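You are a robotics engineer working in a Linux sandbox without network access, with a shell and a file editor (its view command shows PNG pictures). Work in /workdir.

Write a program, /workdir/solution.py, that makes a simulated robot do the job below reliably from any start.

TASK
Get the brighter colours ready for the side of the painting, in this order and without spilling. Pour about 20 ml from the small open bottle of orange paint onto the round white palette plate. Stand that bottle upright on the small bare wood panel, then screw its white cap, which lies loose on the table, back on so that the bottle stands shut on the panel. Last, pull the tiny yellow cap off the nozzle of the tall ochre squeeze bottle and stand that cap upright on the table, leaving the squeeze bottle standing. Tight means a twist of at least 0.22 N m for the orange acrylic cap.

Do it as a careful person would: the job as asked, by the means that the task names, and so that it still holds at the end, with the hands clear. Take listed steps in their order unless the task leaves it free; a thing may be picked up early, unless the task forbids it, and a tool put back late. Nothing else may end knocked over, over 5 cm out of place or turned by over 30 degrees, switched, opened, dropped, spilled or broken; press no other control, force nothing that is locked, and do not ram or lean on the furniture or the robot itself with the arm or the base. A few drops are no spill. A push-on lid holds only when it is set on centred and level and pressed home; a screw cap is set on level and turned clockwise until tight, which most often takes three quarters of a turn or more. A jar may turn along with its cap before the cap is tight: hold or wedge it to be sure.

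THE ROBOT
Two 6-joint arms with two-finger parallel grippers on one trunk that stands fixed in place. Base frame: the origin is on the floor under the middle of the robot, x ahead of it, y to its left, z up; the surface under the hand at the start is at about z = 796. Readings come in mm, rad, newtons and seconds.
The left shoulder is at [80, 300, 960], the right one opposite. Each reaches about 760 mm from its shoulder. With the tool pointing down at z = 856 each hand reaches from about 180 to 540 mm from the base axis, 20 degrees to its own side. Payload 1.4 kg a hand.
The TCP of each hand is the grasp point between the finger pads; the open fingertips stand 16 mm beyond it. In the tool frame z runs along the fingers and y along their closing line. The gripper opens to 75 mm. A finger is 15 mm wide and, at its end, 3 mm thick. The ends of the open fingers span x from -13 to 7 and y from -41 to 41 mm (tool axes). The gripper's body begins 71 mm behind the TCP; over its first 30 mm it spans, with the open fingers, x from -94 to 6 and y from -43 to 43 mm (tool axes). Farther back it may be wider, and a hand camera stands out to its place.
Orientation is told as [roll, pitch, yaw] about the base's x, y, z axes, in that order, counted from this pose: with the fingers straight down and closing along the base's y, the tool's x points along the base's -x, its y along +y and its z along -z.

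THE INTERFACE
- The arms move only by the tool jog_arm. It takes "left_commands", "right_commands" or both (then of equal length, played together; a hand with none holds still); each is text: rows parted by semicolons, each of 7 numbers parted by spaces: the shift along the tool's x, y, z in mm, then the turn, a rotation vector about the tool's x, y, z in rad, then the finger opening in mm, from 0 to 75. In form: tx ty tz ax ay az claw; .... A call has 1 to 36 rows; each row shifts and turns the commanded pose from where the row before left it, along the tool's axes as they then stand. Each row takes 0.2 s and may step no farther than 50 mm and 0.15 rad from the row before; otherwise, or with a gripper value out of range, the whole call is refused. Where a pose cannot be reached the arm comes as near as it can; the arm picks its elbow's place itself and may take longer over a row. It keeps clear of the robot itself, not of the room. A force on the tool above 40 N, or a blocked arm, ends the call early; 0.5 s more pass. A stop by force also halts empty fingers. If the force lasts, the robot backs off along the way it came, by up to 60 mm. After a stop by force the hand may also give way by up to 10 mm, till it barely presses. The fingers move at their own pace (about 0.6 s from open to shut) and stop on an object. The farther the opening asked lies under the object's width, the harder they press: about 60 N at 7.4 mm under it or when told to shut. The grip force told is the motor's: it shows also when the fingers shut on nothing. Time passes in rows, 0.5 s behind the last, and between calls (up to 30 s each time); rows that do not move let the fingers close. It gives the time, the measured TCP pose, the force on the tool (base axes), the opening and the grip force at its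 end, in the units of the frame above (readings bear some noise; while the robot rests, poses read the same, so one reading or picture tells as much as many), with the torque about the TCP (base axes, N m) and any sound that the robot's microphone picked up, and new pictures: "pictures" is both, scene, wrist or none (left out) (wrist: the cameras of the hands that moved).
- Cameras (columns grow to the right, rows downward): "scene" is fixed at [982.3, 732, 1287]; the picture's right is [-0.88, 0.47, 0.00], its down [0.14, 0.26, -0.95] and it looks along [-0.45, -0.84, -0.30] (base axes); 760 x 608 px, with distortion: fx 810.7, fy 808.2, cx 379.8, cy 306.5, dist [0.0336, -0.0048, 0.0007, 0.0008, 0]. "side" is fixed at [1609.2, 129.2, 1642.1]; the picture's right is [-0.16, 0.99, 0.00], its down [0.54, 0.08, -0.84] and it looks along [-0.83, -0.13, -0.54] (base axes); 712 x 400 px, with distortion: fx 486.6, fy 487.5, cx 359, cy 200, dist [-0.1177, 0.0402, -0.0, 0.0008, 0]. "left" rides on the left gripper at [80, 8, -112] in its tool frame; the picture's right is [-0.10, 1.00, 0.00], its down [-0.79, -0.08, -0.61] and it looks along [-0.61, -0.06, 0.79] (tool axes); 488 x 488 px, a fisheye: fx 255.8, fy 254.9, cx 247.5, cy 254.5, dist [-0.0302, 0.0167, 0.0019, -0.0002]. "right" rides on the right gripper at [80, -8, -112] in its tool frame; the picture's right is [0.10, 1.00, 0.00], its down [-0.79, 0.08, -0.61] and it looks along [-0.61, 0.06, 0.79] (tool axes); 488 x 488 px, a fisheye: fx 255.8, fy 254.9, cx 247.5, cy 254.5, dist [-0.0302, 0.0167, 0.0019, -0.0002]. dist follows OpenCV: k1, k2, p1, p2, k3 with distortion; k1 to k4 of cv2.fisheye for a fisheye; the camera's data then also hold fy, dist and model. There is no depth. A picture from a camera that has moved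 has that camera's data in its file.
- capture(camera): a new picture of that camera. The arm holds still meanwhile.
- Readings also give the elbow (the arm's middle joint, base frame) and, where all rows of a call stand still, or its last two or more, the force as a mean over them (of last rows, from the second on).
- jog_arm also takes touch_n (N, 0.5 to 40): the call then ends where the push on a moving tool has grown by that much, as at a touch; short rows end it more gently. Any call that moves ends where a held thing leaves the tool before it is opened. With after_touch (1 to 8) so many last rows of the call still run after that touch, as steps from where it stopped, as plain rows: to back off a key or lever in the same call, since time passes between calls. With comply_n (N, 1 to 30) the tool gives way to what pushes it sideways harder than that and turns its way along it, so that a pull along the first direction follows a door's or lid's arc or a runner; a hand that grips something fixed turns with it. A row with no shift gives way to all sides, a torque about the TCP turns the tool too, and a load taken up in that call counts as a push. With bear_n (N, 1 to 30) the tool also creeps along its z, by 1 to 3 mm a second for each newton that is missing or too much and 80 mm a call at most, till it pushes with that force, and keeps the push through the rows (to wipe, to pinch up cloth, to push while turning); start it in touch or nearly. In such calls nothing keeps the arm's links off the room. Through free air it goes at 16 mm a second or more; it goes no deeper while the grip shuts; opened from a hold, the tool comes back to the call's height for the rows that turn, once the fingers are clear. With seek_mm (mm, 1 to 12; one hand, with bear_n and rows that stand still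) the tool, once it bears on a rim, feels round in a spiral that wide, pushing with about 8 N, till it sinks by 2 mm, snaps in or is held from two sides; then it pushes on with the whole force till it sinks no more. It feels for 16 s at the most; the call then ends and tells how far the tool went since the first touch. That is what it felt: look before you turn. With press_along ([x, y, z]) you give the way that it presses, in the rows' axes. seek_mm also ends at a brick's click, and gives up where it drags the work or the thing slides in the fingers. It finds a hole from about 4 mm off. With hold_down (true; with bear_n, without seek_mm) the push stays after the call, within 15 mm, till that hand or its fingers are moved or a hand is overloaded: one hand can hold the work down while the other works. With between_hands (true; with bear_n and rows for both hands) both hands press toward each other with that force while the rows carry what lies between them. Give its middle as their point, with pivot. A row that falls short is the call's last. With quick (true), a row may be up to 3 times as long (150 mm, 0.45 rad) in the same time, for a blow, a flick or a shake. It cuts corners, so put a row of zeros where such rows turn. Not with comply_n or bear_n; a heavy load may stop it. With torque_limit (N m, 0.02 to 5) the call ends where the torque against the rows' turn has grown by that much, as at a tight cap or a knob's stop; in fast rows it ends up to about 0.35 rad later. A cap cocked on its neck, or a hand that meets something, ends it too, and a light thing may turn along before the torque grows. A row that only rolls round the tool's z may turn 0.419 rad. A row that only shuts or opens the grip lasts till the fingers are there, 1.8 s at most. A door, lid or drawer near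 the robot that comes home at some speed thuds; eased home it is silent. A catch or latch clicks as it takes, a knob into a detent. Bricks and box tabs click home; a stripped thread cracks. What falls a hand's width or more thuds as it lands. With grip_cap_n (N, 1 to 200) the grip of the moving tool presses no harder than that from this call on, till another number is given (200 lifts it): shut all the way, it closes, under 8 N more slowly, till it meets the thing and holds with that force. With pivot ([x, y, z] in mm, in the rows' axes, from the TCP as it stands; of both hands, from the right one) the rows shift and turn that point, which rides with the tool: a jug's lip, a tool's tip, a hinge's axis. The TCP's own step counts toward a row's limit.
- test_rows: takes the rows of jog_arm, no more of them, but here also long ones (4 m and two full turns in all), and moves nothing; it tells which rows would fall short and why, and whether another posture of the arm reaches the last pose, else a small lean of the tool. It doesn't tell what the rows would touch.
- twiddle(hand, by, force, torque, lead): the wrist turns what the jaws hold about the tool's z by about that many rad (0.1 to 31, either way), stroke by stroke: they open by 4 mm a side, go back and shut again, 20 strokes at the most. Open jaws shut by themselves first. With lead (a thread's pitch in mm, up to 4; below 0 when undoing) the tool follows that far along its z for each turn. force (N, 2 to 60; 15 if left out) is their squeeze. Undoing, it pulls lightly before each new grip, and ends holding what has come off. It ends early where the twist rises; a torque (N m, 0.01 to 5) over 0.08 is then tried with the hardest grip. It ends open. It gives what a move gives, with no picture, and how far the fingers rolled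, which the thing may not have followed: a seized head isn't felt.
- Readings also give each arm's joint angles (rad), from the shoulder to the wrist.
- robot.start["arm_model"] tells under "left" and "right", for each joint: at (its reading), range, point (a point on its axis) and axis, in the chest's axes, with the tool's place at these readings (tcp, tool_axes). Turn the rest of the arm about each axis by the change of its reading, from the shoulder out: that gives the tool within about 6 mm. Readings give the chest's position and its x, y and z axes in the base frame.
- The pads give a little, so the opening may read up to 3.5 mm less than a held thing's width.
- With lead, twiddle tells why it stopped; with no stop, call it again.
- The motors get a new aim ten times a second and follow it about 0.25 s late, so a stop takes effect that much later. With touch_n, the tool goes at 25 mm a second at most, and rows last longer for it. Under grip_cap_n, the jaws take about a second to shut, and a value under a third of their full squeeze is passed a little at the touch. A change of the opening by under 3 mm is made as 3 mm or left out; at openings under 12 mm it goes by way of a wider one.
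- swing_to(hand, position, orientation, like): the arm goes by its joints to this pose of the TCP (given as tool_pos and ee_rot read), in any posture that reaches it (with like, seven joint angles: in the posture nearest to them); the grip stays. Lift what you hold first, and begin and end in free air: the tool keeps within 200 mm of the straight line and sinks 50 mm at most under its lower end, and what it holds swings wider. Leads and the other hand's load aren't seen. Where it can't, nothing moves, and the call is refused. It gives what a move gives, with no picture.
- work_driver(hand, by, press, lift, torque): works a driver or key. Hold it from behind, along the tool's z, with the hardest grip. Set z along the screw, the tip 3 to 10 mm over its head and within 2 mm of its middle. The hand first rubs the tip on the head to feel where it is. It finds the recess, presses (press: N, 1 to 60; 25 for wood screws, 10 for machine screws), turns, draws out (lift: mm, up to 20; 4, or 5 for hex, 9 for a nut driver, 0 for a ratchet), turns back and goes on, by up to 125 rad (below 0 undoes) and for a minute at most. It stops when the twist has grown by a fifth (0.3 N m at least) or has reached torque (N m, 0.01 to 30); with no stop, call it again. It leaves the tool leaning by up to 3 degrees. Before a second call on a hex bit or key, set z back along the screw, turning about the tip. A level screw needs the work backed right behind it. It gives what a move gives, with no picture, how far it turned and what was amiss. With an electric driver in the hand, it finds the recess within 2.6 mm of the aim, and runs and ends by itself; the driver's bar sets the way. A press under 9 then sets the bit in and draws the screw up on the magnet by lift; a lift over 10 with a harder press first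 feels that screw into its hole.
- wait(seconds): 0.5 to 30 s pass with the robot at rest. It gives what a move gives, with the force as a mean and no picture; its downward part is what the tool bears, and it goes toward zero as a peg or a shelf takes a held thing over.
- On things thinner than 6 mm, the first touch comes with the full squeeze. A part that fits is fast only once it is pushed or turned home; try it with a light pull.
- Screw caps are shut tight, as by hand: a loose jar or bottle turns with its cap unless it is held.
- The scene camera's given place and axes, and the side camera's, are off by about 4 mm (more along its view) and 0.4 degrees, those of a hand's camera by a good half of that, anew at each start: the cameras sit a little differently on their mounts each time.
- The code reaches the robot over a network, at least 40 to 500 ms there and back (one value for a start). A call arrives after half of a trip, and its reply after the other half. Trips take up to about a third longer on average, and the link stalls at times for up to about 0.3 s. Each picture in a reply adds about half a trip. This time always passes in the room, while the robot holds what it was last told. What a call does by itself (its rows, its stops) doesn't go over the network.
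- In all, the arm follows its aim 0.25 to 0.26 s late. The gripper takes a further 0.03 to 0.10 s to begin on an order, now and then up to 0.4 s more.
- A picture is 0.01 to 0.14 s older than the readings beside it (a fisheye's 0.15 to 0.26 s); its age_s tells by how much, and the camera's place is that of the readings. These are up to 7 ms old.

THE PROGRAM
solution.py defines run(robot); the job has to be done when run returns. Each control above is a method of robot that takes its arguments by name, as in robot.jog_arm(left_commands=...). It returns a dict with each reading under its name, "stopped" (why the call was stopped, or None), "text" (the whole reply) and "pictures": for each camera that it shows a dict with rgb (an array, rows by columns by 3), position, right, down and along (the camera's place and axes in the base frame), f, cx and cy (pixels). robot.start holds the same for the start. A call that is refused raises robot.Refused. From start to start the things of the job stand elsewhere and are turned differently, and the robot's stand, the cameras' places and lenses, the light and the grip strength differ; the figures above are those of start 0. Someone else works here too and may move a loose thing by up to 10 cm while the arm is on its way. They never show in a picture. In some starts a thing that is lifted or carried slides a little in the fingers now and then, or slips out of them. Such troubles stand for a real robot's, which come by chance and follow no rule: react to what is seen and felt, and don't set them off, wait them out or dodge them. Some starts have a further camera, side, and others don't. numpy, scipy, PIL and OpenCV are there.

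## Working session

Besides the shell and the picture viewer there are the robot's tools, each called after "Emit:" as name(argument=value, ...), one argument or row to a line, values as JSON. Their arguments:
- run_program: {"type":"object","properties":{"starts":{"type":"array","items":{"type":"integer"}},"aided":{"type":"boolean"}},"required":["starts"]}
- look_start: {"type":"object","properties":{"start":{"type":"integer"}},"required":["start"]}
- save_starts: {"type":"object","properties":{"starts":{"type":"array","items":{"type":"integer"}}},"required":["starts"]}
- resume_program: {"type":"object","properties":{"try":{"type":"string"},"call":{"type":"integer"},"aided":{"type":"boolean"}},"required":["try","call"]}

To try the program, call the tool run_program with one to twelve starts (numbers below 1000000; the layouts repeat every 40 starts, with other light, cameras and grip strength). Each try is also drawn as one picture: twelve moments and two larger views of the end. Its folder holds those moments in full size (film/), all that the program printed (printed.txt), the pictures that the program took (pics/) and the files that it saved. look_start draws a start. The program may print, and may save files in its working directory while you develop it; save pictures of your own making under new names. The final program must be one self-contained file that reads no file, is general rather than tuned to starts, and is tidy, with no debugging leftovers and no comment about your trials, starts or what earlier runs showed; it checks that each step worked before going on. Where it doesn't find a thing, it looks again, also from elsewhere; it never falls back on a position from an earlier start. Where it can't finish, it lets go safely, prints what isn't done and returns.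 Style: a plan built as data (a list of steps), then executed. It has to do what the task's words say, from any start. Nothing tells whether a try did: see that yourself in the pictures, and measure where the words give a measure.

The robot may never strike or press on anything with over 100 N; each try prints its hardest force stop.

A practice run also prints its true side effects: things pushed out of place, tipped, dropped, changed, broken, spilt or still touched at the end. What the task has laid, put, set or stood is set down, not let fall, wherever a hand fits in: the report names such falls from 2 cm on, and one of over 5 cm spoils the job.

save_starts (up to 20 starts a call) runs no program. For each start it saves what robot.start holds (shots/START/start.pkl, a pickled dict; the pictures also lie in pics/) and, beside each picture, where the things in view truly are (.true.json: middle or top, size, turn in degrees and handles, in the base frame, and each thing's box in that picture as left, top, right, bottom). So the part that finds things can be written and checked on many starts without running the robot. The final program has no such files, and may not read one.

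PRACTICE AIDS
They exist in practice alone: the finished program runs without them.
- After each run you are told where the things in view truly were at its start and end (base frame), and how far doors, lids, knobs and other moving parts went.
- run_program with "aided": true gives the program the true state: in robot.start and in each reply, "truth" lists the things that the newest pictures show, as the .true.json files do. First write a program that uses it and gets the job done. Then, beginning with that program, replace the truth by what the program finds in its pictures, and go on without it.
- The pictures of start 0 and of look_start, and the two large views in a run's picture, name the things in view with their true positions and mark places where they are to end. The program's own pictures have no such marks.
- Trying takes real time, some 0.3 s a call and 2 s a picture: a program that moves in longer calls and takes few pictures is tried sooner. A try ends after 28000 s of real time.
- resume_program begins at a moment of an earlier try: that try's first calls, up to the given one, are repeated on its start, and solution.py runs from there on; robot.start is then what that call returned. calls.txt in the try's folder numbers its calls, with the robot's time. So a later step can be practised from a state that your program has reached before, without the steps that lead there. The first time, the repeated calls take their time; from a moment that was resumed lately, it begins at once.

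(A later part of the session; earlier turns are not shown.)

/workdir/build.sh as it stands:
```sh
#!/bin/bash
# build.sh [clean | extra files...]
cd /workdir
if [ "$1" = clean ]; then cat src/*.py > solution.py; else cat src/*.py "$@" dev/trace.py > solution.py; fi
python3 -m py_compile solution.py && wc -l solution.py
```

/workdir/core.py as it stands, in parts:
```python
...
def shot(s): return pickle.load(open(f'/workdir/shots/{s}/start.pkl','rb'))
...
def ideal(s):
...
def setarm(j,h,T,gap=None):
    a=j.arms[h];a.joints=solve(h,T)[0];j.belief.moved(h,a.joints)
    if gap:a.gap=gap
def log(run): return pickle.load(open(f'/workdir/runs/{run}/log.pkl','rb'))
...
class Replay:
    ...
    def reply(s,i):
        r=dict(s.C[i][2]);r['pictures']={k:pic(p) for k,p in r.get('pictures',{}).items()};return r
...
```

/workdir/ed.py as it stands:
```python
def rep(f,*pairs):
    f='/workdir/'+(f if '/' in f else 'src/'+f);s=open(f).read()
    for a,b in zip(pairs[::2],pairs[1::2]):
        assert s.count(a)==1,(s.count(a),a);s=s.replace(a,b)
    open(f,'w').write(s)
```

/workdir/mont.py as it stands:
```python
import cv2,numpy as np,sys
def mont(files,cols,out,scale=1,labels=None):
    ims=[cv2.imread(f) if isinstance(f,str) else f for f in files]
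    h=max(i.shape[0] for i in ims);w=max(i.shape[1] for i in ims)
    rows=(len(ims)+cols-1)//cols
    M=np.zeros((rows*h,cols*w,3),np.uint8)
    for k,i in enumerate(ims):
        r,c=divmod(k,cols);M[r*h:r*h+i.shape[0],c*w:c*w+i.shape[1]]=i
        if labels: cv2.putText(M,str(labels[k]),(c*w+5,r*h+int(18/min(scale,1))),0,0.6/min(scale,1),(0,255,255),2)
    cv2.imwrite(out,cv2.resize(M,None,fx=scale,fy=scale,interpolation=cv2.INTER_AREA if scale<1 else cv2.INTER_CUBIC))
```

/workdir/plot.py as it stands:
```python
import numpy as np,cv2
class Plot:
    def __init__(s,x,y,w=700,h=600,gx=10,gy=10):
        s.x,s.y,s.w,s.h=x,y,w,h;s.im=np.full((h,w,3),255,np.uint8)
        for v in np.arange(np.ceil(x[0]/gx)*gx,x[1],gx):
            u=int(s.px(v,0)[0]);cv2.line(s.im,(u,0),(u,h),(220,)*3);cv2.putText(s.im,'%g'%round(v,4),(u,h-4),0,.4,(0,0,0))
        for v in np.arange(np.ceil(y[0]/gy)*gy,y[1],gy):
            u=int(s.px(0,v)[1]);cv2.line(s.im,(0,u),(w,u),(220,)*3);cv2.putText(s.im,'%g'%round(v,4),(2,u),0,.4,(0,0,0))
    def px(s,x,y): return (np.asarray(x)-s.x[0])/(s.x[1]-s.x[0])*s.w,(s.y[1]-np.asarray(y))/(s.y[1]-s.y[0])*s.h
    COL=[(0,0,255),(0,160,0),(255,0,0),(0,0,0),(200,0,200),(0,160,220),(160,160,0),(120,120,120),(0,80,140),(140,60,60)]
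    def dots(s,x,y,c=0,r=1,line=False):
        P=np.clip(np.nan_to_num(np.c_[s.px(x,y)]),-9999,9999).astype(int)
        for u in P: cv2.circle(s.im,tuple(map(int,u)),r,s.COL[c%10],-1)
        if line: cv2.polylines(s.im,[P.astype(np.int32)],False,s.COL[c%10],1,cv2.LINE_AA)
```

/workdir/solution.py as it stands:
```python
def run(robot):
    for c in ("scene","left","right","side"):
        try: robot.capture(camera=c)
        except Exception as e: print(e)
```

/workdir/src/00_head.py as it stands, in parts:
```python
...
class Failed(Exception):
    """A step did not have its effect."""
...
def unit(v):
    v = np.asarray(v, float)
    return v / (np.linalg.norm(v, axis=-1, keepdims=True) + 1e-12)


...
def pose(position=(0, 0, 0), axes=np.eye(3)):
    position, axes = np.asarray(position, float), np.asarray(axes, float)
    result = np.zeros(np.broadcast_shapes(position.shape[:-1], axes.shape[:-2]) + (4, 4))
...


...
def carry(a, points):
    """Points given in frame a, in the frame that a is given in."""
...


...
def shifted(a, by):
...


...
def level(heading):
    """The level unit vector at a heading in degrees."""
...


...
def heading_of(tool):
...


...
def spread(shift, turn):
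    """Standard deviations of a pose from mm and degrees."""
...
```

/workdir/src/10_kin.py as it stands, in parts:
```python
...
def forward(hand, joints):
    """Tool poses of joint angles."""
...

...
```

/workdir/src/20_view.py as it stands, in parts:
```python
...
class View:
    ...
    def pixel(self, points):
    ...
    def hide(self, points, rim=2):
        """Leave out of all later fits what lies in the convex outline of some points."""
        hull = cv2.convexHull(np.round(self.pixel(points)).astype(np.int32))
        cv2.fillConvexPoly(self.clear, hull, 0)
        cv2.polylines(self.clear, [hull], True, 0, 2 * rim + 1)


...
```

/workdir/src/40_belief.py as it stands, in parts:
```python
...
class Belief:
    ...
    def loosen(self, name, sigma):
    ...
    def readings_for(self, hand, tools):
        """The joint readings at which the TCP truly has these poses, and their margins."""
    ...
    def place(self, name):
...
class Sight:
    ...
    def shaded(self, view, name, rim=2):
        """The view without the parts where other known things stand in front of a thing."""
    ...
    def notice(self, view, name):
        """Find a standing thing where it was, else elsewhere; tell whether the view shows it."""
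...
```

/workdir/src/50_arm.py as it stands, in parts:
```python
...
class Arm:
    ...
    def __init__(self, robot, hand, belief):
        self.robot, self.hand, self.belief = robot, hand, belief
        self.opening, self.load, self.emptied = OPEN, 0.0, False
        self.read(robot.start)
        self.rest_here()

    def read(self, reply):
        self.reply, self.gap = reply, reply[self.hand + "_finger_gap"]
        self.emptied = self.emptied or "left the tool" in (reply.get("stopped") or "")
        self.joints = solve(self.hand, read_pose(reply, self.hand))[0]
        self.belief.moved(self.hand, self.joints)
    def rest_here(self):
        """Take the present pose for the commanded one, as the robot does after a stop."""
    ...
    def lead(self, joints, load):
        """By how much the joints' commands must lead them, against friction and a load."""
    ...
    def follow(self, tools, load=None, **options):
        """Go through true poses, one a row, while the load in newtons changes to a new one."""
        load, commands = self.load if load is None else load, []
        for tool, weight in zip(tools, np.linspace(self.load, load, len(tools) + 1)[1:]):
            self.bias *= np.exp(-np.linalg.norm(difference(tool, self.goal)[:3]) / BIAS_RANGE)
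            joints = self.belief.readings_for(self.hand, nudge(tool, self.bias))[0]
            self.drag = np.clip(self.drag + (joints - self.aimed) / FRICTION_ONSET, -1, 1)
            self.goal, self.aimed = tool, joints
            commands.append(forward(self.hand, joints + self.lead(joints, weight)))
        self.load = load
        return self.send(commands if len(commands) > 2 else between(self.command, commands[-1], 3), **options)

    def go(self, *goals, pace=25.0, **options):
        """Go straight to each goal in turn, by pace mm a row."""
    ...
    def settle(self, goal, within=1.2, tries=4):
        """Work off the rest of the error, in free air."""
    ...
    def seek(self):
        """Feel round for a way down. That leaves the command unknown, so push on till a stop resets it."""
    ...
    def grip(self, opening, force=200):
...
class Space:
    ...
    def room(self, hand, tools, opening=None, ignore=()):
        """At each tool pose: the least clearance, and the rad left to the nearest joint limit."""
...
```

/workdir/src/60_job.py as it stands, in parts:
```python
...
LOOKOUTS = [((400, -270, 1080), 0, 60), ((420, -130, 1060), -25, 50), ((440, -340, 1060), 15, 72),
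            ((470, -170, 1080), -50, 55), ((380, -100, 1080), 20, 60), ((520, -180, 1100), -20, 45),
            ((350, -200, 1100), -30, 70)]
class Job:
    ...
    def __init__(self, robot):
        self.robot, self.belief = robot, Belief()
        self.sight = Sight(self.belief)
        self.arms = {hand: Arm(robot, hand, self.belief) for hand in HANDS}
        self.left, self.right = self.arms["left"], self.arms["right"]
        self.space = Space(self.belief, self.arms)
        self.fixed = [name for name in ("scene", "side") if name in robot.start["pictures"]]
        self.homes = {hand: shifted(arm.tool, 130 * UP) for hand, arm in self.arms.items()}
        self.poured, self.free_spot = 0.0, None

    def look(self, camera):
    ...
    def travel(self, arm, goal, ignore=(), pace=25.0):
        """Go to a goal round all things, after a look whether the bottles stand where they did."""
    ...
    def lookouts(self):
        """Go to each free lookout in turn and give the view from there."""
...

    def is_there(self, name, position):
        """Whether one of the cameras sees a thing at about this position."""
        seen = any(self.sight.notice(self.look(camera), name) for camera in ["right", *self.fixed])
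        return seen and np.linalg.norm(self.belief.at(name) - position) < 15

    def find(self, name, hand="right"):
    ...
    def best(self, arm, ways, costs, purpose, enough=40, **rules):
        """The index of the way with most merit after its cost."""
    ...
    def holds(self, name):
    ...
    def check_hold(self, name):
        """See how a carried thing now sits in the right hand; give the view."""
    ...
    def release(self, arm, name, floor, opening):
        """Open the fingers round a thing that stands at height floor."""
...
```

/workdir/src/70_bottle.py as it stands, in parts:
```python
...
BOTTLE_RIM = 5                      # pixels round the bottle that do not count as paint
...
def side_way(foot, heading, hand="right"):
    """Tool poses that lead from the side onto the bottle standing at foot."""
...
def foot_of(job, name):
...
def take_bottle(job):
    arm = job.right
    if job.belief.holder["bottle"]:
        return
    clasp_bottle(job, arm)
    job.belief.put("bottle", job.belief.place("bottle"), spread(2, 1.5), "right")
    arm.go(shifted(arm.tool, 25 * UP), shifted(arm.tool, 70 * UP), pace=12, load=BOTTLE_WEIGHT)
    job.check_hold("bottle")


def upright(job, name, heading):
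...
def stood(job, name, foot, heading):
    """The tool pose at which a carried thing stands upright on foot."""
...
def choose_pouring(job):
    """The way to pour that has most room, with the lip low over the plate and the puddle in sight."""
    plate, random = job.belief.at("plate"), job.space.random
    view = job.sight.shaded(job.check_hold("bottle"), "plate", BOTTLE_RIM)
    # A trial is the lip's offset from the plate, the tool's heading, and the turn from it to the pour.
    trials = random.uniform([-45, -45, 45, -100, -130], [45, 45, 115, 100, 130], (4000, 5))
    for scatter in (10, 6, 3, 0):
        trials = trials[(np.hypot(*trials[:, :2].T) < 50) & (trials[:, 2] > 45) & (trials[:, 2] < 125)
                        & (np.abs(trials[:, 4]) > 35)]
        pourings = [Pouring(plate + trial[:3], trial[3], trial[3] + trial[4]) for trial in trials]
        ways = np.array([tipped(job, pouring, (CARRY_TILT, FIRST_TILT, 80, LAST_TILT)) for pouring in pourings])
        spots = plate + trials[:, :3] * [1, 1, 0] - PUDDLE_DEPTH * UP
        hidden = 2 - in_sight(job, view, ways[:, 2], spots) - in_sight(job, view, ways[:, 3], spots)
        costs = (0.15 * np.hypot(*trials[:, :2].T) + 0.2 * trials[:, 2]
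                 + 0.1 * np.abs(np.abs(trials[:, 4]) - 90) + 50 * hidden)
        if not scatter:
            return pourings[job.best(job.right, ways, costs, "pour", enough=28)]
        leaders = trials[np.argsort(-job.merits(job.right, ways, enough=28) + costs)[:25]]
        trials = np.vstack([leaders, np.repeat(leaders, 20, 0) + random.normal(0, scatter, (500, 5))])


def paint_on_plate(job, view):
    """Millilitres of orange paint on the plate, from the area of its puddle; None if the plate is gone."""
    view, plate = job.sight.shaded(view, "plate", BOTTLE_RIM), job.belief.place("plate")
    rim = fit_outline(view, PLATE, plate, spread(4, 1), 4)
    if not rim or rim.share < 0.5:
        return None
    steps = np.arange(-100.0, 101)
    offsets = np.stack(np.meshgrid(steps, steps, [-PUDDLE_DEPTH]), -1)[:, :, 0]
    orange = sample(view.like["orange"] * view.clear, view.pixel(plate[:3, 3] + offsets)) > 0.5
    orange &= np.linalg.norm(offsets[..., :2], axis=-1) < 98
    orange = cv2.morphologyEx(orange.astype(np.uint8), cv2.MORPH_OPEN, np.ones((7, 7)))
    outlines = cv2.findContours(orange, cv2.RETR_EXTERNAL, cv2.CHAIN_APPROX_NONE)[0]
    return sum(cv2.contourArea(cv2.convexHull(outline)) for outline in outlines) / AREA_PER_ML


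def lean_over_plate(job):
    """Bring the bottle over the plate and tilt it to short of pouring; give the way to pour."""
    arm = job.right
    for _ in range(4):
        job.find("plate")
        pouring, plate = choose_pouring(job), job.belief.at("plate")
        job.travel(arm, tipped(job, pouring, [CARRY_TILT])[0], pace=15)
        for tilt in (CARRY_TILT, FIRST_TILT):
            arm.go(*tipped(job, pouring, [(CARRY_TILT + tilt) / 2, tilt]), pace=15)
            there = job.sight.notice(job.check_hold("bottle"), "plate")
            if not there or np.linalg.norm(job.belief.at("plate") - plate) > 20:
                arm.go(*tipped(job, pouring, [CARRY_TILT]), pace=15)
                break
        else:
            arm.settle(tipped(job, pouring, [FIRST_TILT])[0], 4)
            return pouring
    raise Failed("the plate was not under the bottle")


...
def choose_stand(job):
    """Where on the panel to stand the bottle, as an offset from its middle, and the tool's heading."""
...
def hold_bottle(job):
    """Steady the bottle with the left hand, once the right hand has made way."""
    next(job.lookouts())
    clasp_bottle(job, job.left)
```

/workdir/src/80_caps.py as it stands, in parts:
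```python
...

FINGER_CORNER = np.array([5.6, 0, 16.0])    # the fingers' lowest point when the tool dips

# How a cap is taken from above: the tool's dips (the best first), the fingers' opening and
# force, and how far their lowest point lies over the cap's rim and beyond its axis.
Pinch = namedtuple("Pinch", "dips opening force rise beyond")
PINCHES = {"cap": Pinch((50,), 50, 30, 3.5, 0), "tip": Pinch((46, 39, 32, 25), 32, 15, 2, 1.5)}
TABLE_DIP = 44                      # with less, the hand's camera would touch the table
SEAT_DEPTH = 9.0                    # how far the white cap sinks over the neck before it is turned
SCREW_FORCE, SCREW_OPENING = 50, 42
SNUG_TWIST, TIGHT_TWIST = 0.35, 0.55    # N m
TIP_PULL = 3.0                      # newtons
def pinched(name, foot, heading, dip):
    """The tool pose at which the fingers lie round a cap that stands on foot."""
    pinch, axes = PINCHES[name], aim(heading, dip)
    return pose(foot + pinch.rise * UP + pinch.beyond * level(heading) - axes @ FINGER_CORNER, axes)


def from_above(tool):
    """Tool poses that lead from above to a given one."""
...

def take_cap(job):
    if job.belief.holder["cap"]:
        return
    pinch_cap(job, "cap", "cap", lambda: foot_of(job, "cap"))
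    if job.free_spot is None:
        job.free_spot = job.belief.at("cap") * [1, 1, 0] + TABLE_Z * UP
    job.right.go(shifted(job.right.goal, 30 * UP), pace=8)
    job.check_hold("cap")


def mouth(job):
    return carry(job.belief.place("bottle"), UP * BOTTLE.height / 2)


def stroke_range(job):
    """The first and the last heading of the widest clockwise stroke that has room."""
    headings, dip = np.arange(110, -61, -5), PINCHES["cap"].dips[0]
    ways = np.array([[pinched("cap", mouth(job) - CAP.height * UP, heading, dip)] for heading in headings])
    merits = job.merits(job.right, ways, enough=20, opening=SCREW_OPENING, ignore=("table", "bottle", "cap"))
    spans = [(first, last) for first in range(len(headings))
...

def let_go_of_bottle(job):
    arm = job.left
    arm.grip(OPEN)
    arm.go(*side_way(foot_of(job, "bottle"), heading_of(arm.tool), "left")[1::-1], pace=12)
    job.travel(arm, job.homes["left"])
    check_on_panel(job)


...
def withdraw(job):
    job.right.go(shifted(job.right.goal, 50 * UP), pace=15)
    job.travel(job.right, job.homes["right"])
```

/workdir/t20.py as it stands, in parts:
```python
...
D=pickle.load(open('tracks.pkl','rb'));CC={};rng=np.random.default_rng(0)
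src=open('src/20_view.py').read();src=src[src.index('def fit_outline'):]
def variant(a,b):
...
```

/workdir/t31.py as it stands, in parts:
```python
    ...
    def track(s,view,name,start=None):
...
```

```bash
cd /workdir && cat > t32.py <<'E'
from core import *
import os,re
for d in sorted(glob.glob('runs/%s*'%sys.argv[1])):
    run=os.path.basename(d);L=log(run);last=None;n=0;shown=0
    for e in L:
        if e[0]=='state': title=e[1][:12];shown=0
        if e[0]=='call': last=e[3];n+=1
        if e[0]=='send':
            dq=np.degrees(e[2]-e[3]);t=[l for l in last['text'].split('\n') if 'reach' in l or 'clear' in l]
            if (np.abs(dq).max()>4.5 or t) and shown<2 and not e[6]:
                shown+=1;print(run[4:],title,n-1,e[1][0],'q',e[3].round(2),'cmd',e[2].round(2),[x[55:150] for x in t])
E
python3 t32.py 019; python3 t32.py 020; python3 -c "
from core import *
for k in shot(0)['arm_model']['right']['joints'] if 'joints' in shot(0)['arm_model']['right'] else [shot(0)['arm_model']['right']]: print(k)"
```

```text
start11 set the whit 102 r q [ 0.02  0.62  0.98  1.53  0.7  -1.61] cmd [ 0.06  0.75  0.78  1.71  0.69 -1.76] ['an: row 19 (row 19: joint 4 at its end (1 is at the shoulder); short by 3.0 mm and 0.035 rad)']
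start11 set the whit 103 r q [ 0.02  0.63  0.97  1.53  0.7  -1.61] cmd [ 0.07  0.76  0.75  1.72  0.69 -1.74] []
start11 screw the wh 165 r q [ 0.05  0.42  1.48  1.02  0.7  -1.31] cmd [ 0.06  0.42  1.49  0.97  0.67 -1.22] ["an: row 1 (row 1: the arm can't take that pose from this posture; short by 0.0 mm and 0.052 rad"]
start11 pull the yel 174 r q [ 0.29  0.43  1.15  0.73 -0.67  0.51] cmd [ 0.3   0.48  1.08  0.81 -0.71  0.57] []
start11 pull the yel 178 r q [ 0.25  0.49  1.24  0.61 -0.66  0.5 ] cmd [ 0.24  0.52  1.18  0.69 -0.71  0.56] []
start11 stand the ye 192 r q [-0.28  0.51  1.73  0.85  0.82 -1.57] cmd [-0.28  0.46  1.8   0.78  0.82 -1.49] []
start11 stand the ye 193 r q [-0.27  0.51  1.71  0.87  0.83 -1.58] cmd [-0.27  0.47  1.78  0.81  0.82 -1.5 ] []
start11 take the han 207 r q [-0.28  0.49  1.68  0.94  0.83 -1.58] cmd [-0.28  0.42  1.74  0.88  0.81 -1.5 ] []
start11 take the han 209 r q [-0.01  0.46  1.13  1.53  0.03 -0.12] cmd [ 0.    0.47  1.11  1.57  0.01 -0.04] []
start13 set the whit 98 r q [-0.02  0.6   1.03  1.53  0.7  -1.6 ] cmd [-0.01  0.66  0.94  1.6   0.7  -1.64] []
start13 set the whit 112 r q [-0.04  0.57  1.28  1.3   0.76 -1.62] cmd [-0.02  0.64  1.15  1.43  0.71 -1.67] []
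start13 let go of th 173 l q [-0.02  0.45  1.14  1.53 -0.03 -0.03] cmd [-0.02  0.47  1.11  1.59  0.   -0.07] ['n: row 19 (row 19: joint 4 at its end (1 is at the shoulder); short by 6.0 mm and 0.035 rad)']
start13 take the han 213 r q [-0.02  0.43  1.2   1.53  0.02 -0.06] cmd [-0.01  0.47  1.12  1.61  0.03 -0.07] ['an: row 8 (row 8: joint 4 at its end (1 is at the shoulder); short by 9.0 mm and 0.052 rad)']
start14 set the whit 103 r q [ 0.03  0.53  1.13  1.53  0.7  -1.63] cmd [ 0.06  0.61  1.02  1.64  0.69 -1.74] ['an: row 20 (row 20: joint 4 at its end (1 is at the shoulder); short by 4.0 mm and 0.052 rad)']
start14 set the whit 104 r q [ 0.03  0.53  1.13  1.52  0.69 -1.63] cmd [ 0.06  0.6   1.03  1.62  0.68 -1.72] []
start14 screw the wh 153 r q [ 0.12  0.17  1.86  0.59  0.5  -0.7 ] cmd [ 0.11  0.16  1.88  0.56  0.45 -0.62] []
start14 let go of th 159 l q [ 0.    0.45  1.14  1.53 -0.09  0.08] cmd [ 0.04  0.47  1.09  1.59 -0.06  0.05] ['n: row 21 (row 21: joint 4 at its end (1 is at the shoulder); short by 15.0 mm and 0.07 rad)']
start14 take the han 193 r q [-0.    0.45  1.16  1.52  0.01 -0.05] cmd [-0.    0.48  1.11  1.59 -0.01 -0.01] ['an: row 15 (row 15: joint 4 at its end (1 is at the shoulder); short by 6.0 mm and 0.052 rad)']
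start17 set the whit 93 r q [ 0.08  0.68  0.91  1.54  0.68 -1.48] cmd [ 0.09  0.75  0.8   1.64  0.68 -1.55] ['an: row 23 (row 23: joint 4 at its end (1 is at the shoulder); short by 3.0 mm and 0.07 rad)']
start17 set the whit 94 r q [ 0.08  0.68  0.91  1.54  0.68 -1.48] cmd [ 0.09  0.75  0.79  1.64  0.69 -1.55] []
start17 screw the wh 109 r q [ 0.08  0.69  1.08  1.41  0.7  -1.55] cmd [ 0.09  0.74  0.99  1.5   0.69 -1.62] []
start17 screw the wh 110 r q [ 0.07  0.69  1.05  1.44  0.69 -1.54] cmd [ 0.08  0.76  0.95  1.53  0.68 -1.62] []
start17 pull the yel 156 r q [ 0.14  0.4   1.16  0.76 -0.1   0.09] cmd [ 0.15  0.45  1.08  0.8  -0.07  0.06] []
start17 pull the yel 170 r q [ 0.13  0.55  1.08  0.69 -0.07  0.07] cmd [ 0.14  0.61  0.99  0.74 -0.03  0.03] []
start17 stand the ye 174 r q [-0.21  0.49  1.79  0.54  0.7  -1.03] cmd [-0.21  0.56  1.67  0.65  0.72 -1.11] []
start17 stand the ye 175 r q [-0.22  0.51  1.76  0.57  0.72 -1.05] cmd [-0.22  0.57  1.65  0.67  0.74 -1.13] []
start17 take the han 187 r q [-0.22  0.49  1.69  0.66  0.73 -1.06] cmd [-0.22  0.54  1.58  0.77  0.74 -1.13] []
start17 take the han 189 r q [-0.    0.4   1.25  1.53  0.01  0.04] cmd [ 0.    0.48  1.11  1.63 -0.01  0.02] ['an: row 13 (row 13: joint 4 at its end (1 is at the shoulder); short by 7.0 mm and 0.052 rad)']
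start5 set the whit 128 r q [-0.02  0.66  0.91  1.51  0.69 -1.66] cmd [-0.01  0.73  0.8   1.62  0.69 -1.74] ['an: row 24 (row 24: joint 4 at its end (1 is at the shoulder); short by 3.0 mm and 0.052 rad)']
start5 set the whit 129 r q [-0.03  0.67  0.91  1.51  0.7  -1.67] cmd [-0.02  0.76  0.75  1.66  0.7  -1.74] []
start5 let go of th 213 l q [ 0.04  0.5   1.13  1.52 -0.09  0.09] cmd [ 0.1   0.54  1.05  1.64 -0.05  0.05] ['n: row 19 (row 19: joint 4 at its end (1 is at the shoulder); short by 26.0 mm and 0.105 rad)']
start8 set the whit 111 r q [ 0.04  0.54  1.11  1.53  0.75 -1.6 ] cmd [ 0.08  0.67  0.91  1.66  0.75 -1.69] ['an: row 16 (row 16: joint 4 at its end (1 is at the shoulder); short by 6.0 mm and 0.035 rad)']
start8 set the whit 112 r q [ 0.05  0.54  1.11  1.52  0.75 -1.6 ] cmd [ 0.08  0.65  0.93  1.64  0.74 -1.67] []
start8 screw the wh 161 r q [ 0.16  0.19  1.86  0.53  0.5  -0.58] cmd [ 0.15  0.18  1.87  0.52  0.44 -0.49] []
start8 let go of th 167 l q [-0.03  0.43  1.16  1.52 -0.08 -0.03] cmd [ 0.01  0.47  1.09  1.62 -0.03 -0.08] ['n: row 21 (row 21: joint 4 at its end (1 is at the shoulder); short by 20.0 mm and 0.105 rad)']
start8 take the han 202 r q [-0.03  0.45  1.18  1.53  0.08 -0.03] cmd [-0.02  0.48  1.11  1.6   0.06  0.01] ['an: row 13 (row 13: joint 4 at its end (1 is at the shoulder); short by 6.0 mm and 0.052 rad)']
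start101 set the whit 111 r q [ 0.09  0.56  1.08  1.43  0.67 -1.78] cmd [ 0.13  0.64  0.96  1.64  0.66 -1.88] ['an: row 30 (row 30: joint 4 at its end (1 is at the shoulder); short by 5.0 mm and 0.035 rad)']
start101 set the whit 112 r q [ 0.09  0.56  1.08  1.43  0.67 -1.78] cmd [ 0.13  0.65  0.94  1.65  0.66 -1.87] []
start101 screw the wh 124 r q [ 0.13  0.58  1.21  1.4   0.66 -1.8 ] cmd [ 0.16  0.68  1.05  1.63  0.64 -1.9 ] []
start101 screw the wh 125 r q [ 0.12  0.52  1.33  1.29  0.68 -1.71] cmd [ 0.14  0.61  1.15  1.54  0.67 -1.82] []
start104 screw the wh 107 r q [ 0.28  0.5   1.37  0.66 -0.35  0.57] cmd [ 0.31  0.53  1.36  0.67 -0.44  0.58] []
start104 take the whi 135 l q [ 0.02  0.51  1.04  1.5  -0.06  0.16] cmd [-0.01  0.44  1.13  1.52 -0.02  0.08] []
start116 set the whit 98 r q [ 0.12  0.95  0.48  1.53  0.67 -1.2 ] cmd [ 0.13  1.06  0.25  1.69  0.68 -1.28] ['an: row 32 (row 32: joint 4 at its end (1 is at the shoulder); short by 5.0 mm and 0.052 rad)']
start116 set the whit 99 r q [ 0.12  0.94  0.5   1.53  0.67 -1.2 ] cmd [ 0.13  1.06  0.25  1.69  0.67 -1.26] []
start116 set the whit 163 r q [ 0.13  0.93  0.53  1.45  0.69 -1.09] cmd [ 0.13  1.05  0.25  1.62  0.69 -1.1 ] []
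start116 set the whit 164 r q [ 0.13  0.91  0.57  1.44  0.69 -1.09] cmd [ 0.13  1.05  0.25  1.62  0.69 -1.1 ] []
start116 screw the wh 184 r q [ 0.13  1.04  0.49  1.41  0.7  -1.12] cmd [ 0.12  1.14  0.25  1.55  0.7  -1.12] []
start116 screw the wh 185 r q [ 0.13  1.02  0.47  1.44  0.67 -1.14] cmd [ 0.12  1.11  0.25  1.57  0.67 -1.13] []
start116 take the whi 221 l q [-0.02  0.45  1.16  1.53  0.   -0.01] cmd [-0.01  0.44  1.15  1.57  0.02 -0.04] ['n: row 18 (row 18: joint 4 at its end (1 is at the shoulder); short by 7.0 mm and 0.035 rad)']
start116 take the whi 225 r q [ 0.53  0.32  0.88  1.53 -0.06  0.22] cmd [-0.03  0.49  1.1   1.63  0.03  0.01] ['an: row 1 (row 1: joint 4 at its end (1 is at the shoulder); short by 10.0 mm and 0.035 rad)']
start117 set the whit 107 r q [ 0.01  0.64  0.98  1.53  0.68 -1.52] cmd [ 0.03  0.74  0.8   1.69  0.68 -1.65] ['an: row 26 (row 26: joint 4 at its end (1 is at the shoulder); short by 3.0 mm and 0.052 rad)']
start117 set the whit 108 r q [ 0.01  0.64  0.98  1.52  0.68 -1.5 ] cmd [ 0.03  0.72  0.82  1.67  0.68 -1.63] []
start117 take the han 207 r q [-0.01  0.44  1.18  1.53  0.   -0.05] cmd [ 0.01  0.47  1.12  1.6  -0.02  0.01] ['an: row 11 (row 11: joint 4 at its end (1 is at the shoulder); short by 9.0 mm and 0.052 rad)']
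start120 set the whit 92 r q [ 0.05  0.43  1.29  1.53  0.7  -1.63] cmd [ 0.09  0.5   1.19  1.63  0.69 -1.74] ['an: row 21 (row 21: joint 4 at its end (1 is at the shoulder); short by 4.0 mm and 0.052 rad)']
start120 set the whit 93 r q [ 0.05  0.43  1.29  1.52  0.7  -1.62] cmd [ 0.09  0.48  1.21  1.61  0.69 -1.72] []
start120 screw the wh 150 r q [ 0.11  0.14  1.87  0.74  0.6  -0.89] cmd [ 0.1   0.14  1.89  0.71  0.59 -0.81] []
start120 let go of th 156 l q [ 0.01  0.43  1.17  1.53 -0.06  0.13] cmd [ 0.02  0.47  1.12  1.57 -0.04  0.11] ['n: row 19 (row 19: joint 4 at its end (1 is at the shoulder); short by 6.0 mm and 0.017 rad)']
start120 take the han 197 r q [0.   0.45 1.17 1.53 0.01 0.04] cmd [-0.    0.48  1.12  1.58  0.    0.07] ['an: row 15 (row 15: joint 4 at its end (1 is at the shoulder); short by 4.0 mm and 0.035 rad)']
start129 set the whit 106 r q [ 0.03  0.77  0.73  1.46  0.7  -1.5 ] cmd [ 0.06  0.91  0.48  1.72  0.7  -1.61] ['an: row 20 (row 20: joint 4 at its end (1 is at the shoulder); short by 6.0 mm and 0.052 rad)']
start129 set the whit 107 r q [ 0.04  0.77  0.73  1.47  0.7  -1.49] cmd [ 0.07  0.92  0.46  1.72  0.69 -1.6 ] []
start132 set the whit 98 r q [ 0.08  0.62  0.95  1.52  0.66 -1.51] cmd [ 0.11  0.76  0.75  1.72  0.65 -1.71] ['an: row 22 (row 22: joint 4 at its end (1 is at the shoulder); short by 1.0 mm and 0.07 rad)']
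start132 set the whit 99 r q [ 0.07  0.63  0.95  1.53  0.67 -1.52] cmd [ 0.1   0.78  0.72  1.74  0.66 -1.71] []
start132 screw the wh 119 r q [ 0.1   0.65  1.1   1.42  0.67 -1.65] cmd [ 0.12  0.89  0.69  1.78  0.62 -1.89] []
start132 screw the wh 120 r q [ 0.07  0.6   1.21  1.31  0.68 -1.53] cmd [ 0.09  0.82  0.8   1.69  0.66 -1.78] []
start132 let go of th 168 l q [ 0.03  0.41  1.17  1.53 -0.09  0.01] cmd [ 0.05  0.46  1.09  1.6  -0.06 -0.01] ['n: row 20 (row 20: joint 4 at its end (1 is at the shoulder); short by 11.0 mm and 0.052 rad)']
{'at': [0.00454, 0.46792, 0.0, 1.62787, 1.0451, 1.57813, -0.00419], 'range': [[-2.58309, 3.01942], [-1.53589, 2.05949], [0.0, 0.0], [0.03491, 3.05433], [-1.53589, 1.53589], [0.03491, 3.10669], [-2.05949, 2.05949]], 'point': [[60.0, -300.0, -40.9], [80.0, -299.9, 0.0], [80.0, -299.9, 0.0], [199.1, -299.3, 235.6], [441.2, -298.2, 164.8], [480.7, -298.1, 90.8], [441.2, -298.5, 55.5]], 'axis': [[0.0, 0.0, 1.0], [-0.0046, 1.0, 0.0], [0.0, 0.0, 0.0], [-0.0046, 1.0, 0.0], [-0.0046, 1.0, 0.0], [-1.0, -0.0046, -0.0008], [0.0008, -0.0073, -1.0]], 'slides': [False, False, False, False, False, False, False], 'tcp': [397.3, -299.8, -75.6], 'tool_axes': [[-1.0, -0.0088, -0.0007], [-0.0088, 0.9999, -0.0073], [0.0008, -0.0073, -1.0]]}
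```

```bash
cd /workdir && cat ed.py; cat > e1.py <<'E'
from ed import rep
rep('20_view.py','''        hull = cv2.convexHull(np.round(self.pixel(points)).astype(np.int32))
        cv2.fillConvexPoly(self.clear, hull, 0)
        cv2.polylines(self.clear, [hull], True, 0, 2 * rim + 1)
''','''        points = points[unit(points - self.eye) @ self.pose[:3, 2] > 0.05]
        if len(points):
            hull = cv2.convexHull(np.round(self.pixel(points)).astype(np.int32))
            cv2.fillConvexPoly(self.clear, hull, 0)
            cv2.polylines(self.clear, [hull], True, 0, 2 * rim + 1)
''')
rep('50_arm.py','''                self.rest_here()
                return self.reply["stopped"]
        return None
''','''                self.rest_here()
                return self.reply["stopped"]
        if "out of reach" in self.reply["text"]:       # the robot has given up part of the command
            self.command = forward(self.hand, self.joints + self.lead(self.joints, self.load))
        return None
''','''            commands.append(forward(self.hand, joints + self.lead(joints, weight)))
''','''            joints = np.clip(joints + self.lead(joints, weight), JOINT_LOW + 0.04, JOINT_HIGH - 0.02)
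            commands.append(forward(self.hand, joints))
''')
rep('60_job.py','''        self.homes = {hand: shifted(arm.tool, 130 * UP) for hand, arm in self.arms.items()}
''','''        self.left_home = shifted(self.left.tool, 80 * UP)
''','''    def is_there(self, name, position):
        """Whether one of the cameras sees a thing at about this position."""
        seen = any(self.sight.notice(self.look(camera), name) for camera in ["right", *self.fixed])
        return seen and np.linalg.norm(self.belief.at(name) - position) < 15
''','''    def make_way(self):
        next(self.lookouts(), None)

    def is_there(self, name, position, view):
        """Whether a view, or else a fixed camera, shows a thing at about this position."""
        seen = self.sight.notice(view, name) or any(self.sight.notice(self.look(camera), name)
                                                    for camera in self.fixed)
        return seen and np.linalg.norm(self.belief.at(name) - position) < 15
''')
rep('70_bottle.py','''    view = job.sight.shaded(job.check_hold("bottle"), "plate", BOTTLE_RIM)
''','''    view = job.check_hold("bottle")
    view.hide(BOTTLE.hull(job.belief.place("bottle")), BOTTLE_RIM)
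''','''    if not rim or rim.share < 0.5:''','''    if not rim or rim.share < 0.3:''',
'''            there = job.sight.notice(job.check_hold("bottle"), "plate")
            if not there or np.linalg.norm(job.belief.at("plate") - plate) > 20:
''','''            if not job.is_there("plate", plate, job.check_hold("bottle")):
''','''        job.check_hold("bottle")
        if job.is_there("panel", panel):
''','''        if job.is_there("panel", panel, job.check_hold("bottle")):
''','''    next(job.lookouts())
''','''    job.make_way()
''')
rep('80_caps.py','''FINGER_CORNER = np.array([5.6, 0, 16.0])    # the fingers' lowest point when the tool dips

# How a cap is taken from above: the tool's dips (the best first), the fingers' opening and
# force, and how far their lowest point lies over the cap's rim and beyond its axis.
Pinch = namedtuple("Pinch", "dips opening force rise beyond")
PINCHES = {"cap": Pinch((50,), 50, 30, 3.5, 0), "tip": Pinch((46, 39, 32, 25), 32, 15, 2, 1.5)}
''','''# How a cap is taken from above: the tool's dips (the best first), the fingers' opening and force,
# the point of the tool that comes to lie on the cap's axis, and how far over its rim.
Pinch = namedtuple("Pinch", "dips opening force point rise")
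PINCHES = {"cap": Pinch((50,), 50, 30, (0, 0, 10), 11.7),
           "tip": Pinch((46, 39, 32, 25), 32, 15, (6.5, 0, 14.8), 2)}
''','''SCREW_FORCE, SCREW_OPENING = 50, 42
''','''HANDS_APART = 120                   # degrees between the hands' headings; with less they touch
SCREW_DIPS, SCREW_FORCE, SCREW_OPENING = (50, 60, 70, 80), 50, 42
''','''    return pose(foot + pinch.rise * UP + pinch.beyond * level(heading) - axes @ FINGER_CORNER, axes)
''','''    return pose(foot + pinch.rise * UP - axes @ pinch.point, axes)
''','''def take_cap(job):
    if job.belief.holder["cap"]:
        return
''','''def mouth(job):
    return carry(job.belief.place("bottle"), UP * BOTTLE.height / 2)


def take_cap(job):
    at_mouth = np.linalg.norm(job.belief.at("cap") - mouth(job)) < 25
    if job.belief.holder["cap"] or at_mouth and job.sight.track(job.look("right"), "cap"):
        return
''')
s=open('/workdir/src/80_caps.py').read()
a=s.index('def mouth(job):',s.index('def take_cap'));b=s.index('def let_go_of_bottle')
s=s[:a]+'''def free_headings(job):
    """The right hand's headings, falling, at which it stays clear of the left hand on the bottle."""
    return np.arange(120, min(heading_of(job.left.tool) + HANDS_APART, 70), -5)


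def seat_cap(job):
    """Lower the cap over the neck; if it keeps landing on the lip, feel round for the way in."""
    if not job.belief.holder["cap"]:
        return

    def over_mouth(height, heading):
        return stood(job, "cap", mouth(job) + height * UP, heading)

    def sunk():
        return mouth(job)[2] - foot_of(job, "cap")[2] > 0.6 * SEAT_DEPTH

    arm, headings = job.right, free_headings(job)
    ways = [[over_mouth(height, heading) for height in (30, -SEAT_DEPTH)] for heading in headings]
    heading = headings[job.best(arm, ways, 0, "set the cap on", enough=20, ignore=("table", "bottle", "left"))]
    job.travel(arm, over_mouth(30, heading), pace=15)
    for attempt in range(6):
        for height in (6,) if attempt else (30, 12, 6):
            arm.go(over_mouth(height, heading), pace=10)
            job.sight.track(job.check_hold("cap"), "bottle")
        arm.settle(over_mouth(4, heading), 1)
        arm.go(over_mouth(-SEAT_DEPTH - 4, heading), pace=4)
        if attempt and not sunk():
            arm.seek()
        job.check_hold("cap")
        if sunk():
            return
    arm.go(over_mouth(30, heading), pace=10)
    raise Failed("the cap did not sink over the neck")


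def choose_stroke(job):
    """The tool's dip, and the first and last heading of a wide clockwise stroke that has room."""
    headings, strokes = free_headings(job), {}
    for dip in SCREW_DIPS:
        ways = np.array([from_above(pinched("cap", mouth(job) - SEAT_DEPTH * UP, heading, dip))[1:]
                         for heading in headings])
        merits = job.merits(job.right, ways, enough=20, opening=SCREW_OPENING,
                            ignore=("table", "bottle", "cap", "left"))
        for first in range(len(headings)):
            for last in range(first + 4, min(first + 15, len(headings))):
                strokes[dip, headings[first], headings[last]] = merits[first:last + 1].min() + 1.5 * (last - first)
    return max(strokes, key=strokes.get)


def screw_cap(job):
    """Turn the cap by strokes of the whole arm round its axis, and at the end by small steps."""
    arm, belief = job.right, job.belief
    dip, first, last = choose_stroke(job)
    snug, idle = False, []

    def round_cap(headings, push=0):
        return [pinched("cap", foot_of(job, "cap") - push * UP, heading, dip) for heading in headings]

    def twist():
        return arm.reply["right_wrist_torque"][2] - np.median(idle[:3] or [0])

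    if belief.holder["cap"]:
        job.release(arm, "cap", foot_of(job, "cap")[2], SCREW_OPENING)
    arm.go(*round_cap([heading_of(arm.tool)]), pace=10)
    problem = "the cap did not get tight"
    for _ in range(int(900 / (first - last))):
        arm.go(*round_cap(np.linspace(heading_of(arm.tool), first, 10)))
        job.sight.track(job.look("right"), "cap")
        arm.settle(round_cap([first])[0], 2.5)
        arm.grip(0, SCREW_FORCE)
        if not job.holds("cap"):
            problem = "the fingers missed the cap"
            break
        if snug:
            for tool in round_cap(range(first - 2, last - 1, -2), 3):
                arm.go(tool)
                if twist() > TIGHT_TWIST:
                    break
        else:
            snug = arm.follow(round_cap(np.linspace(first, last, (first - last) // 2), 6), torque_limit=SNUG_TWIST)
            idle += [] if snug else [arm.reply["right_wrist_torque"][2]]
        if twist() > TIGHT_TWIST:
            print(f"The white cap is tight: it stood a twist of {twist():.2f} N m.")
            problem = None
            break
        arm.grip(SCREW_OPENING)
        belief.loosen("cap", spread(1, 0.2))
    arm.grip(SCREW_OPENING)
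    arm.go(*from_above(arm.goal)[1::-1], pace=12)
    if problem:
        belief.loosen("cap", spread(6, 3))
        raise Failed(problem)


'''+s[b:]
s=s.replace('job.homes["left"]','job.left_home').replace('    job.travel(job.right, job.homes["right"])\n','    job.make_way()\n')
open('/workdir/src/80_caps.py','w').write(s)
E
python3 e1.py && ./build.sh && cat > t33.py <<'E'
from core import *
import multiprocessing as mp
def one(s):
    j=ideal(s);b=j.belief
    # bottle in the right hand
    T=side_way(foot_of(j,'bottle'),30)[2];setarm(j,'right',T,47);b.put('bottle',b.place('bottle'),spread(1,1),'right')
    off,h=choose_stand(j);foot=b.at('panel')*[1,1,0]+off+PANEL_Z*UP
    b.put('bottle',pose(foot+UP*66.5),spread(2,1))
    for p,hh,d in LOOKOUTS:
        t=pose(p,aim(hh,d));r,m=j.space.room('right',t)
        if r>35 and m>.1: setarm(j,'right',t,75);break
    H=range(-100,101,5);W=[side_way(foot,x,'left') for x in H];k=j.best(j.left,W,.25*np.array(H),'x',opening=OPEN,ignore=("table","bottle"))
    setarm(j,'left',W[k][2],47);lr,lm=j.space.room('left',np.array(W[k]),OPEN,("table","bottle"))
    dip,f,l=choose_stroke(j)
    ways=np.array([pinched('cap',mouth(j)-9*UP,x,dip) for x in range(f,l-1,-5)]);r,m=j.space.room('right',ways,42,("table","bottle","cap","left"));q=b.readings_for('right',ways)[0]
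    T=pinched('cap',foot_of(j,'cap'),0,50);setarm(j,'right',T,29);b.put('cap',b.place('cap'),spread(1,1),'right')
    hs=free_headings(j);W=np.array([[stood(j,'cap',mouth(j)+z*UP,x) for z in(30,-9)] for x in hs]);k2=np.argmax(j.merits(j.right,W,enough=20,ignore=("table","bottle","left")));r2,m2=j.space.room('right',W[k2],ignore=("table","bottle","left"))
    return '%2d spot %s off %d left %d (room %d m %.2f) | dip %d %d..%d room %d m %.2f elbow %.2f | seat %d room %d m %.2f'%(s,foot[:2].round(),np.linalg.norm(off),H[k],lr.min(),lm.min(),dip,f,l,r.min(),m.min(),q[:,2].min(),hs[k2],r2.min(),m2.min())
with mp.Pool(2) as p:
    for x in p.imap(one,range(40)): print(x)
E
timeout 500 python3 t33.py
```

```text
def rep(f,*pairs):
    f='/workdir/'+(f if '/' in f else 'src/'+f);s=open(f).read()
    for a,b in zip(pairs[::2],pairs[1::2]):
        assert s.count(a)==1,(s.count(a),a);s=s.replace(a,b)
    open(f,'w').write(s)
1852 solution.pymultiprocessing.pool.RemoteTraceback: 
"""
Traceback (most recent call last):
  File "/workdir/t33.py", line 15, in one
    ways=np.array([pinched('cap',mouth(j)-9*UP,x,dip) for x in range(f,l-1,-5)]);r,m=j.space.room('right',ways,42,("table","bottle","cap","left"));q=b.readings_for('right',ways)[0]
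                                                               ~~~~~^^^^^^^^^^
TypeError: 'numpy.float64' object cannot be interpreted as an integer
"""

The above exception was the direct cause of the following exception:

Traceback (most recent call last):
  File "/workdir/t33.py", line 20, in <module>
    for x in p.imap(one,range(40)): print(x)
             ~~~~~~^^^^^^^^^^^^^^^
TypeError: 'numpy.float64' object cannot be interpreted as an integer
```

```bash
cd /workdir && sed -i 's/np.arange(120, min(heading_of(job.left.tool) + HANDS_APART, 70), -5)/range(120, min(int(heading_of(job.left.tool)) + HANDS_APART, 70), -5)/' src/80_caps.py && ./build.sh && timeout 500 python3 t33.py
```

```text
1852 solution.py
 0 spot [ 417. -190.] off 12 left -80 (room 43 m 0.87) | dip 80 115..45 room 52 m 0.20 elbow 1.43 | seat 45 room 90 m 0.87
 1 spot [ 465. -189.] off 0 left -100 (room 71 m 0.42) | dip 60 85..25 room 78 m 0.34 elbow 1.33 | seat 25 room 99 m 0.97
 2 spot [ 428. -235.] off 12 left -100 (room 52 m 0.51) | dip 80 95..25 room 63 m 0.24 elbow 1.43 | seat 25 room 96 m 0.95
 3 spot [ 440. -235.] off 0 left -100 (room 60 m 0.50) | dip 80 95..25 room 69 m 0.22 elbow 1.36 | seat 25 room 91 m 0.95
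 4 spot [ 432. -177.] off 12 left -100 (room 50 m 0.43) | dip 60 95..25 room 67 m 0.30 elbow 1.43 | seat 25 room 93 m 0.98
 5 spot [ 491. -226.] off 24 left -85 (room 52 m 0.62) | dip 50 80..40 room 81 m 0.36 elbow 1.30 | seat 40 room 99 m 0.84
 6 spot [ 409. -275.] off 24 left -95 (room 42 m 0.65) | dip 80 100..30 room 95 m 0.24 elbow 1.56 | seat 65 room 105 m 0.45
 7 spot [ 440. -185.] off 0 left -100 (room 54 m 0.43) | dip 50 90..25 room 76 m 0.36 elbow 1.49 | seat 25 room 100 m 0.97
 8 spot [ 457. -183.] off 0 left -100 (room 65 m 0.41) | dip 50 90..25 room 68 m 0.33 elbow 1.39 | seat 45 room 100 m 0.86
 9 spot [ 527. -181.] off 24 left -85 (room 68 m 0.61) | dip 50 70..40 room 70 m 0.57 elbow 1.25 | seat 40 room 85 m 0.83
10 spot [ 473. -218.] off 24 left -90 (room 52 m 0.63) | dip 50 85..35 room 62 m 0.32 elbow 1.34 | seat 35 room 84 m 0.90
11 spot [ 472. -194.] off 0 left -95 (room 61 m 0.50) | dip 60 85..30 room 70 m 0.32 elbow 1.28 | seat 30 room 89 m 0.94
12 spot [ 480. -185.] off 0 left -95 (room 65 m 0.48) | dip 50 85..30 room 77 m 0.38 elbow 1.32 | seat 35 room 101 m 0.92
13 spot [ 471. -227.] off 0 left -90 (room 52 m 0.64) | dip 60 90..35 room 22 m 0.21 elbow 1.23 | seat 35 room 80 m 0.89
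14 spot [ 446. -201.] off 0 left -100 (room 59 m 0.45) | dip 60 85..25 room 89 m 0.37 elbow 1.45 | seat 55 room 101 m 0.74
15 spot [ 507. -209.] off 24 left -85 (room 60 m 0.61) | dip 50 75..40 room 76 m 0.47 elbow 1.29 | seat 60 room 103 m 0.59
16 spot [ 490. -185.] off 0 left -95 (room 65 m 0.47) | dip 50 85..30 room 61 m 0.35 elbow 1.25 | seat 30 room 81 m 0.93
17 spot [ 466. -185.] off 24 left -100 (room 61 m 0.41) | dip 50 90..25 room 71 m 0.31 elbow 1.33 | seat 25 room 99 m 0.97
18 spot [ 473. -186.] off 0 left -100 (room 76 m 0.41) | dip 50 80..25 room 78 m 0.49 elbow 1.44 | seat 70 room 102 m 0.52
19 spot [ 504. -188.] off 0 left -90 (room 68 m 0.56) | dip 50 80..35 room 81 m 0.41 elbow 1.24 | seat 45 room 101 m 0.81
20 spot [ 490. -211.] off 24 left -90 (room 62 m 0.60) | dip 50 75..35 room 87 m 0.50 elbow 1.40 | seat 65 room 106 m 0.53
21 spot [ 459. -174.] off 0 left -100 (room 65 m 0.40) | dip 60 90..25 room 66 m 0.31 elbow 1.31 | seat 25 room 93 m 0.97
22 spot [ 499. -224.] off 24 left -80 (room 50 m 0.67) | dip 50 75..45 room 83 m 0.45 elbow 1.33 | seat 65 room 102 m 0.49
23 spot [ 490. -185.] off 0 left -95 (room 72 m 0.47) | dip 50 80..30 room 68 m 0.46 elbow 1.33 | seat 65 room 105 m 0.58
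24 spot [ 550. -194.] off 24 left -85 (room 44 m 0.30) | dip 60 60..40 room 12 m 0.42 elbow 0.97 | seat 40 room 24 m 0.78
25 spot [ 428. -185.] off 12 left -80 (room 41 m 0.84) | dip 80 115..45 room 54 m 0.18 elbow 1.36 | seat 45 room 93 m 0.88
26 spot [ 451. -186.] off 0 left -100 (room 61 m 0.42) | dip 50 90..25 room 71 m 0.34 elbow 1.42 | seat 25 room 95 m 0.97
27 spot [ 434. -244.] off 0 left -95 (room 46 m 0.61) | dip 80 100..30 room 76 m 0.21 elbow 1.41 | seat 30 room 98 m 0.92
28 spot [ 459. -217.] off 0 left -95 (room 56 m 0.55) | dip 60 85..30 room 62 m 0.32 elbow 1.37 | seat 30 room 73 m 0.94
29 spot [ 473. -218.] off 24 left -90 (room 52 m 0.63) | dip 50 85..35 room 66 m 0.32 elbow 1.34 | seat 35 room 89 m 0.90
30 spot [ 500. -212.] off 24 left -85 (room 56 m 0.64) | dip 50 75..40 room 70 m 0.48 elbow 1.33 | seat 40 room 93 m 0.84
31 spot [ 507. -195.] off 12 left -85 (room 57 m 0.66) | dip 50 75..40 room 59 m 0.50 elbow 1.30 | seat 40 room 86 m 0.85
32 spot [ 468. -200.] off 12 left -95 (room 50 m 0.51) | dip 50 85..30 room 71 m 0.37 elbow 1.39 | seat 30 room 98 m 0.94
33 spot [ 423. -268.] off 24 left -95 (room 41 m 0.61) | dip 80 100..30 room 50 m 0.23 elbow 1.48 | seat 30 room 86 m 0.89
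34 spot [ 467. -235.] off 0 left -90 (room 51 m 0.64) | dip 60 80..35 room 78 m 0.34 elbow 1.36 | seat 35 room 94 m 0.89
35 spot [ 424. -246.] off 12 left -100 (room 42 m 0.53) | dip 80 95..25 room 60 m 0.25 elbow 1.46 | seat 30 room 100 m 0.91
36 spot [ 553. -159.] off 24 left -80 (room 70 m 0.63) | dip 50 65..45 room 61 m 0.61 elbow 1.13 | seat 45 room 91 m 0.74
37 spot [ 473. -218.] off 24 left -90 (room 52 m 0.63) | dip 50 85..35 room 69 m 0.32 elbow 1.34 | seat 35 room 94 m 0.90
38 spot [ 510. -196.] off 24 left -85 (room 60 m 0.66) | dip 50 75..40 room 61 m 0.49 elbow 1.28 | seat 40 room 97 m 0.84
39 spot [ 466. -235.] off 24 left -90 (room 50 m 0.64) | dip 50 85..35 room 65 m 0.29 elbow 1.36 | seat 35 room 91 m 0.89
```

```bash
cd /workdir && cat > e1.py <<'E'
from ed import rep
rep('80_caps.py','''                strokes[dip, headings[first], headings[last]] = merits[first:last + 1].min() + 1.5 * (last - first)
''','''                width = 22 * np.log(last - first)
                strokes[dip, headings[first], headings[last]] = merits[first:last + 1].min() + width
''','''    heading = headings[job.best(arm, ways, 0, "set the cap on", enough=20, ignore=("table", "bottle", "left"))]
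''','''    heading = headings[job.best(arm, ways, -0.15 * np.array(headings), "set the cap on",
                                enough=20, ignore=("table", "bottle", "left"))]
''')
E
python3 e1.py && ./build.sh && sed -i 's/np.argmax(j.merits(j.right,W,enough=20,ignore=("table","bottle","left")))/np.argmax(j.merits(j.right,W,enough=20,ignore=("table","bottle","left"))+.15*np.array(hs))/; s/range(40)/(0,5,9,13,24,36,38,22)/' t33.py && timeout 500 python3 t33.py
```

```text
1854 solution.py
 0 spot [ 417. -190.] off 12 left -80 (room 43 m 0.87) | dip 80 115..45 room 52 m 0.20 elbow 1.43 | seat 80 room 76 m 0.42
 5 spot [ 491. -226.] off 24 left -85 (room 52 m 0.62) | dip 50 80..40 room 81 m 0.36 elbow 1.30 | seat 70 room 88 m 0.41
 9 spot [ 527. -181.] off 24 left -85 (room 68 m 0.61) | dip 50 75..40 room 69 m 0.47 elbow 1.16 | seat 65 room 77 m 0.50
13 spot [ 471. -227.] off 0 left -90 (room 52 m 0.64) | dip 60 90..35 room 22 m 0.21 elbow 1.23 | seat 70 room 54 m 0.44
24 spot [ 550. -194.] off 24 left -85 (room 44 m 0.30) | dip 60 60..40 room 12 m 0.42 elbow 0.97 | seat 45 room 20 m 0.72
36 spot [ 553. -159.] off 24 left -80 (room 70 m 0.63) | dip 50 70..45 room 49 m 0.52 elbow 1.04 | seat 55 room 82 m 0.62
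38 spot [ 510. -196.] off 24 left -85 (room 60 m 0.66) | dip 50 80..40 room 49 m 0.38 elbow 1.19 | seat 70 room 73 m 0.43
22 spot [ 499. -224.] off 24 left -80 (room 50 m 0.67) | dip 50 80..45 room 71 m 0.35 elbow 1.24 | seat 70 room 95 m 0.40
```

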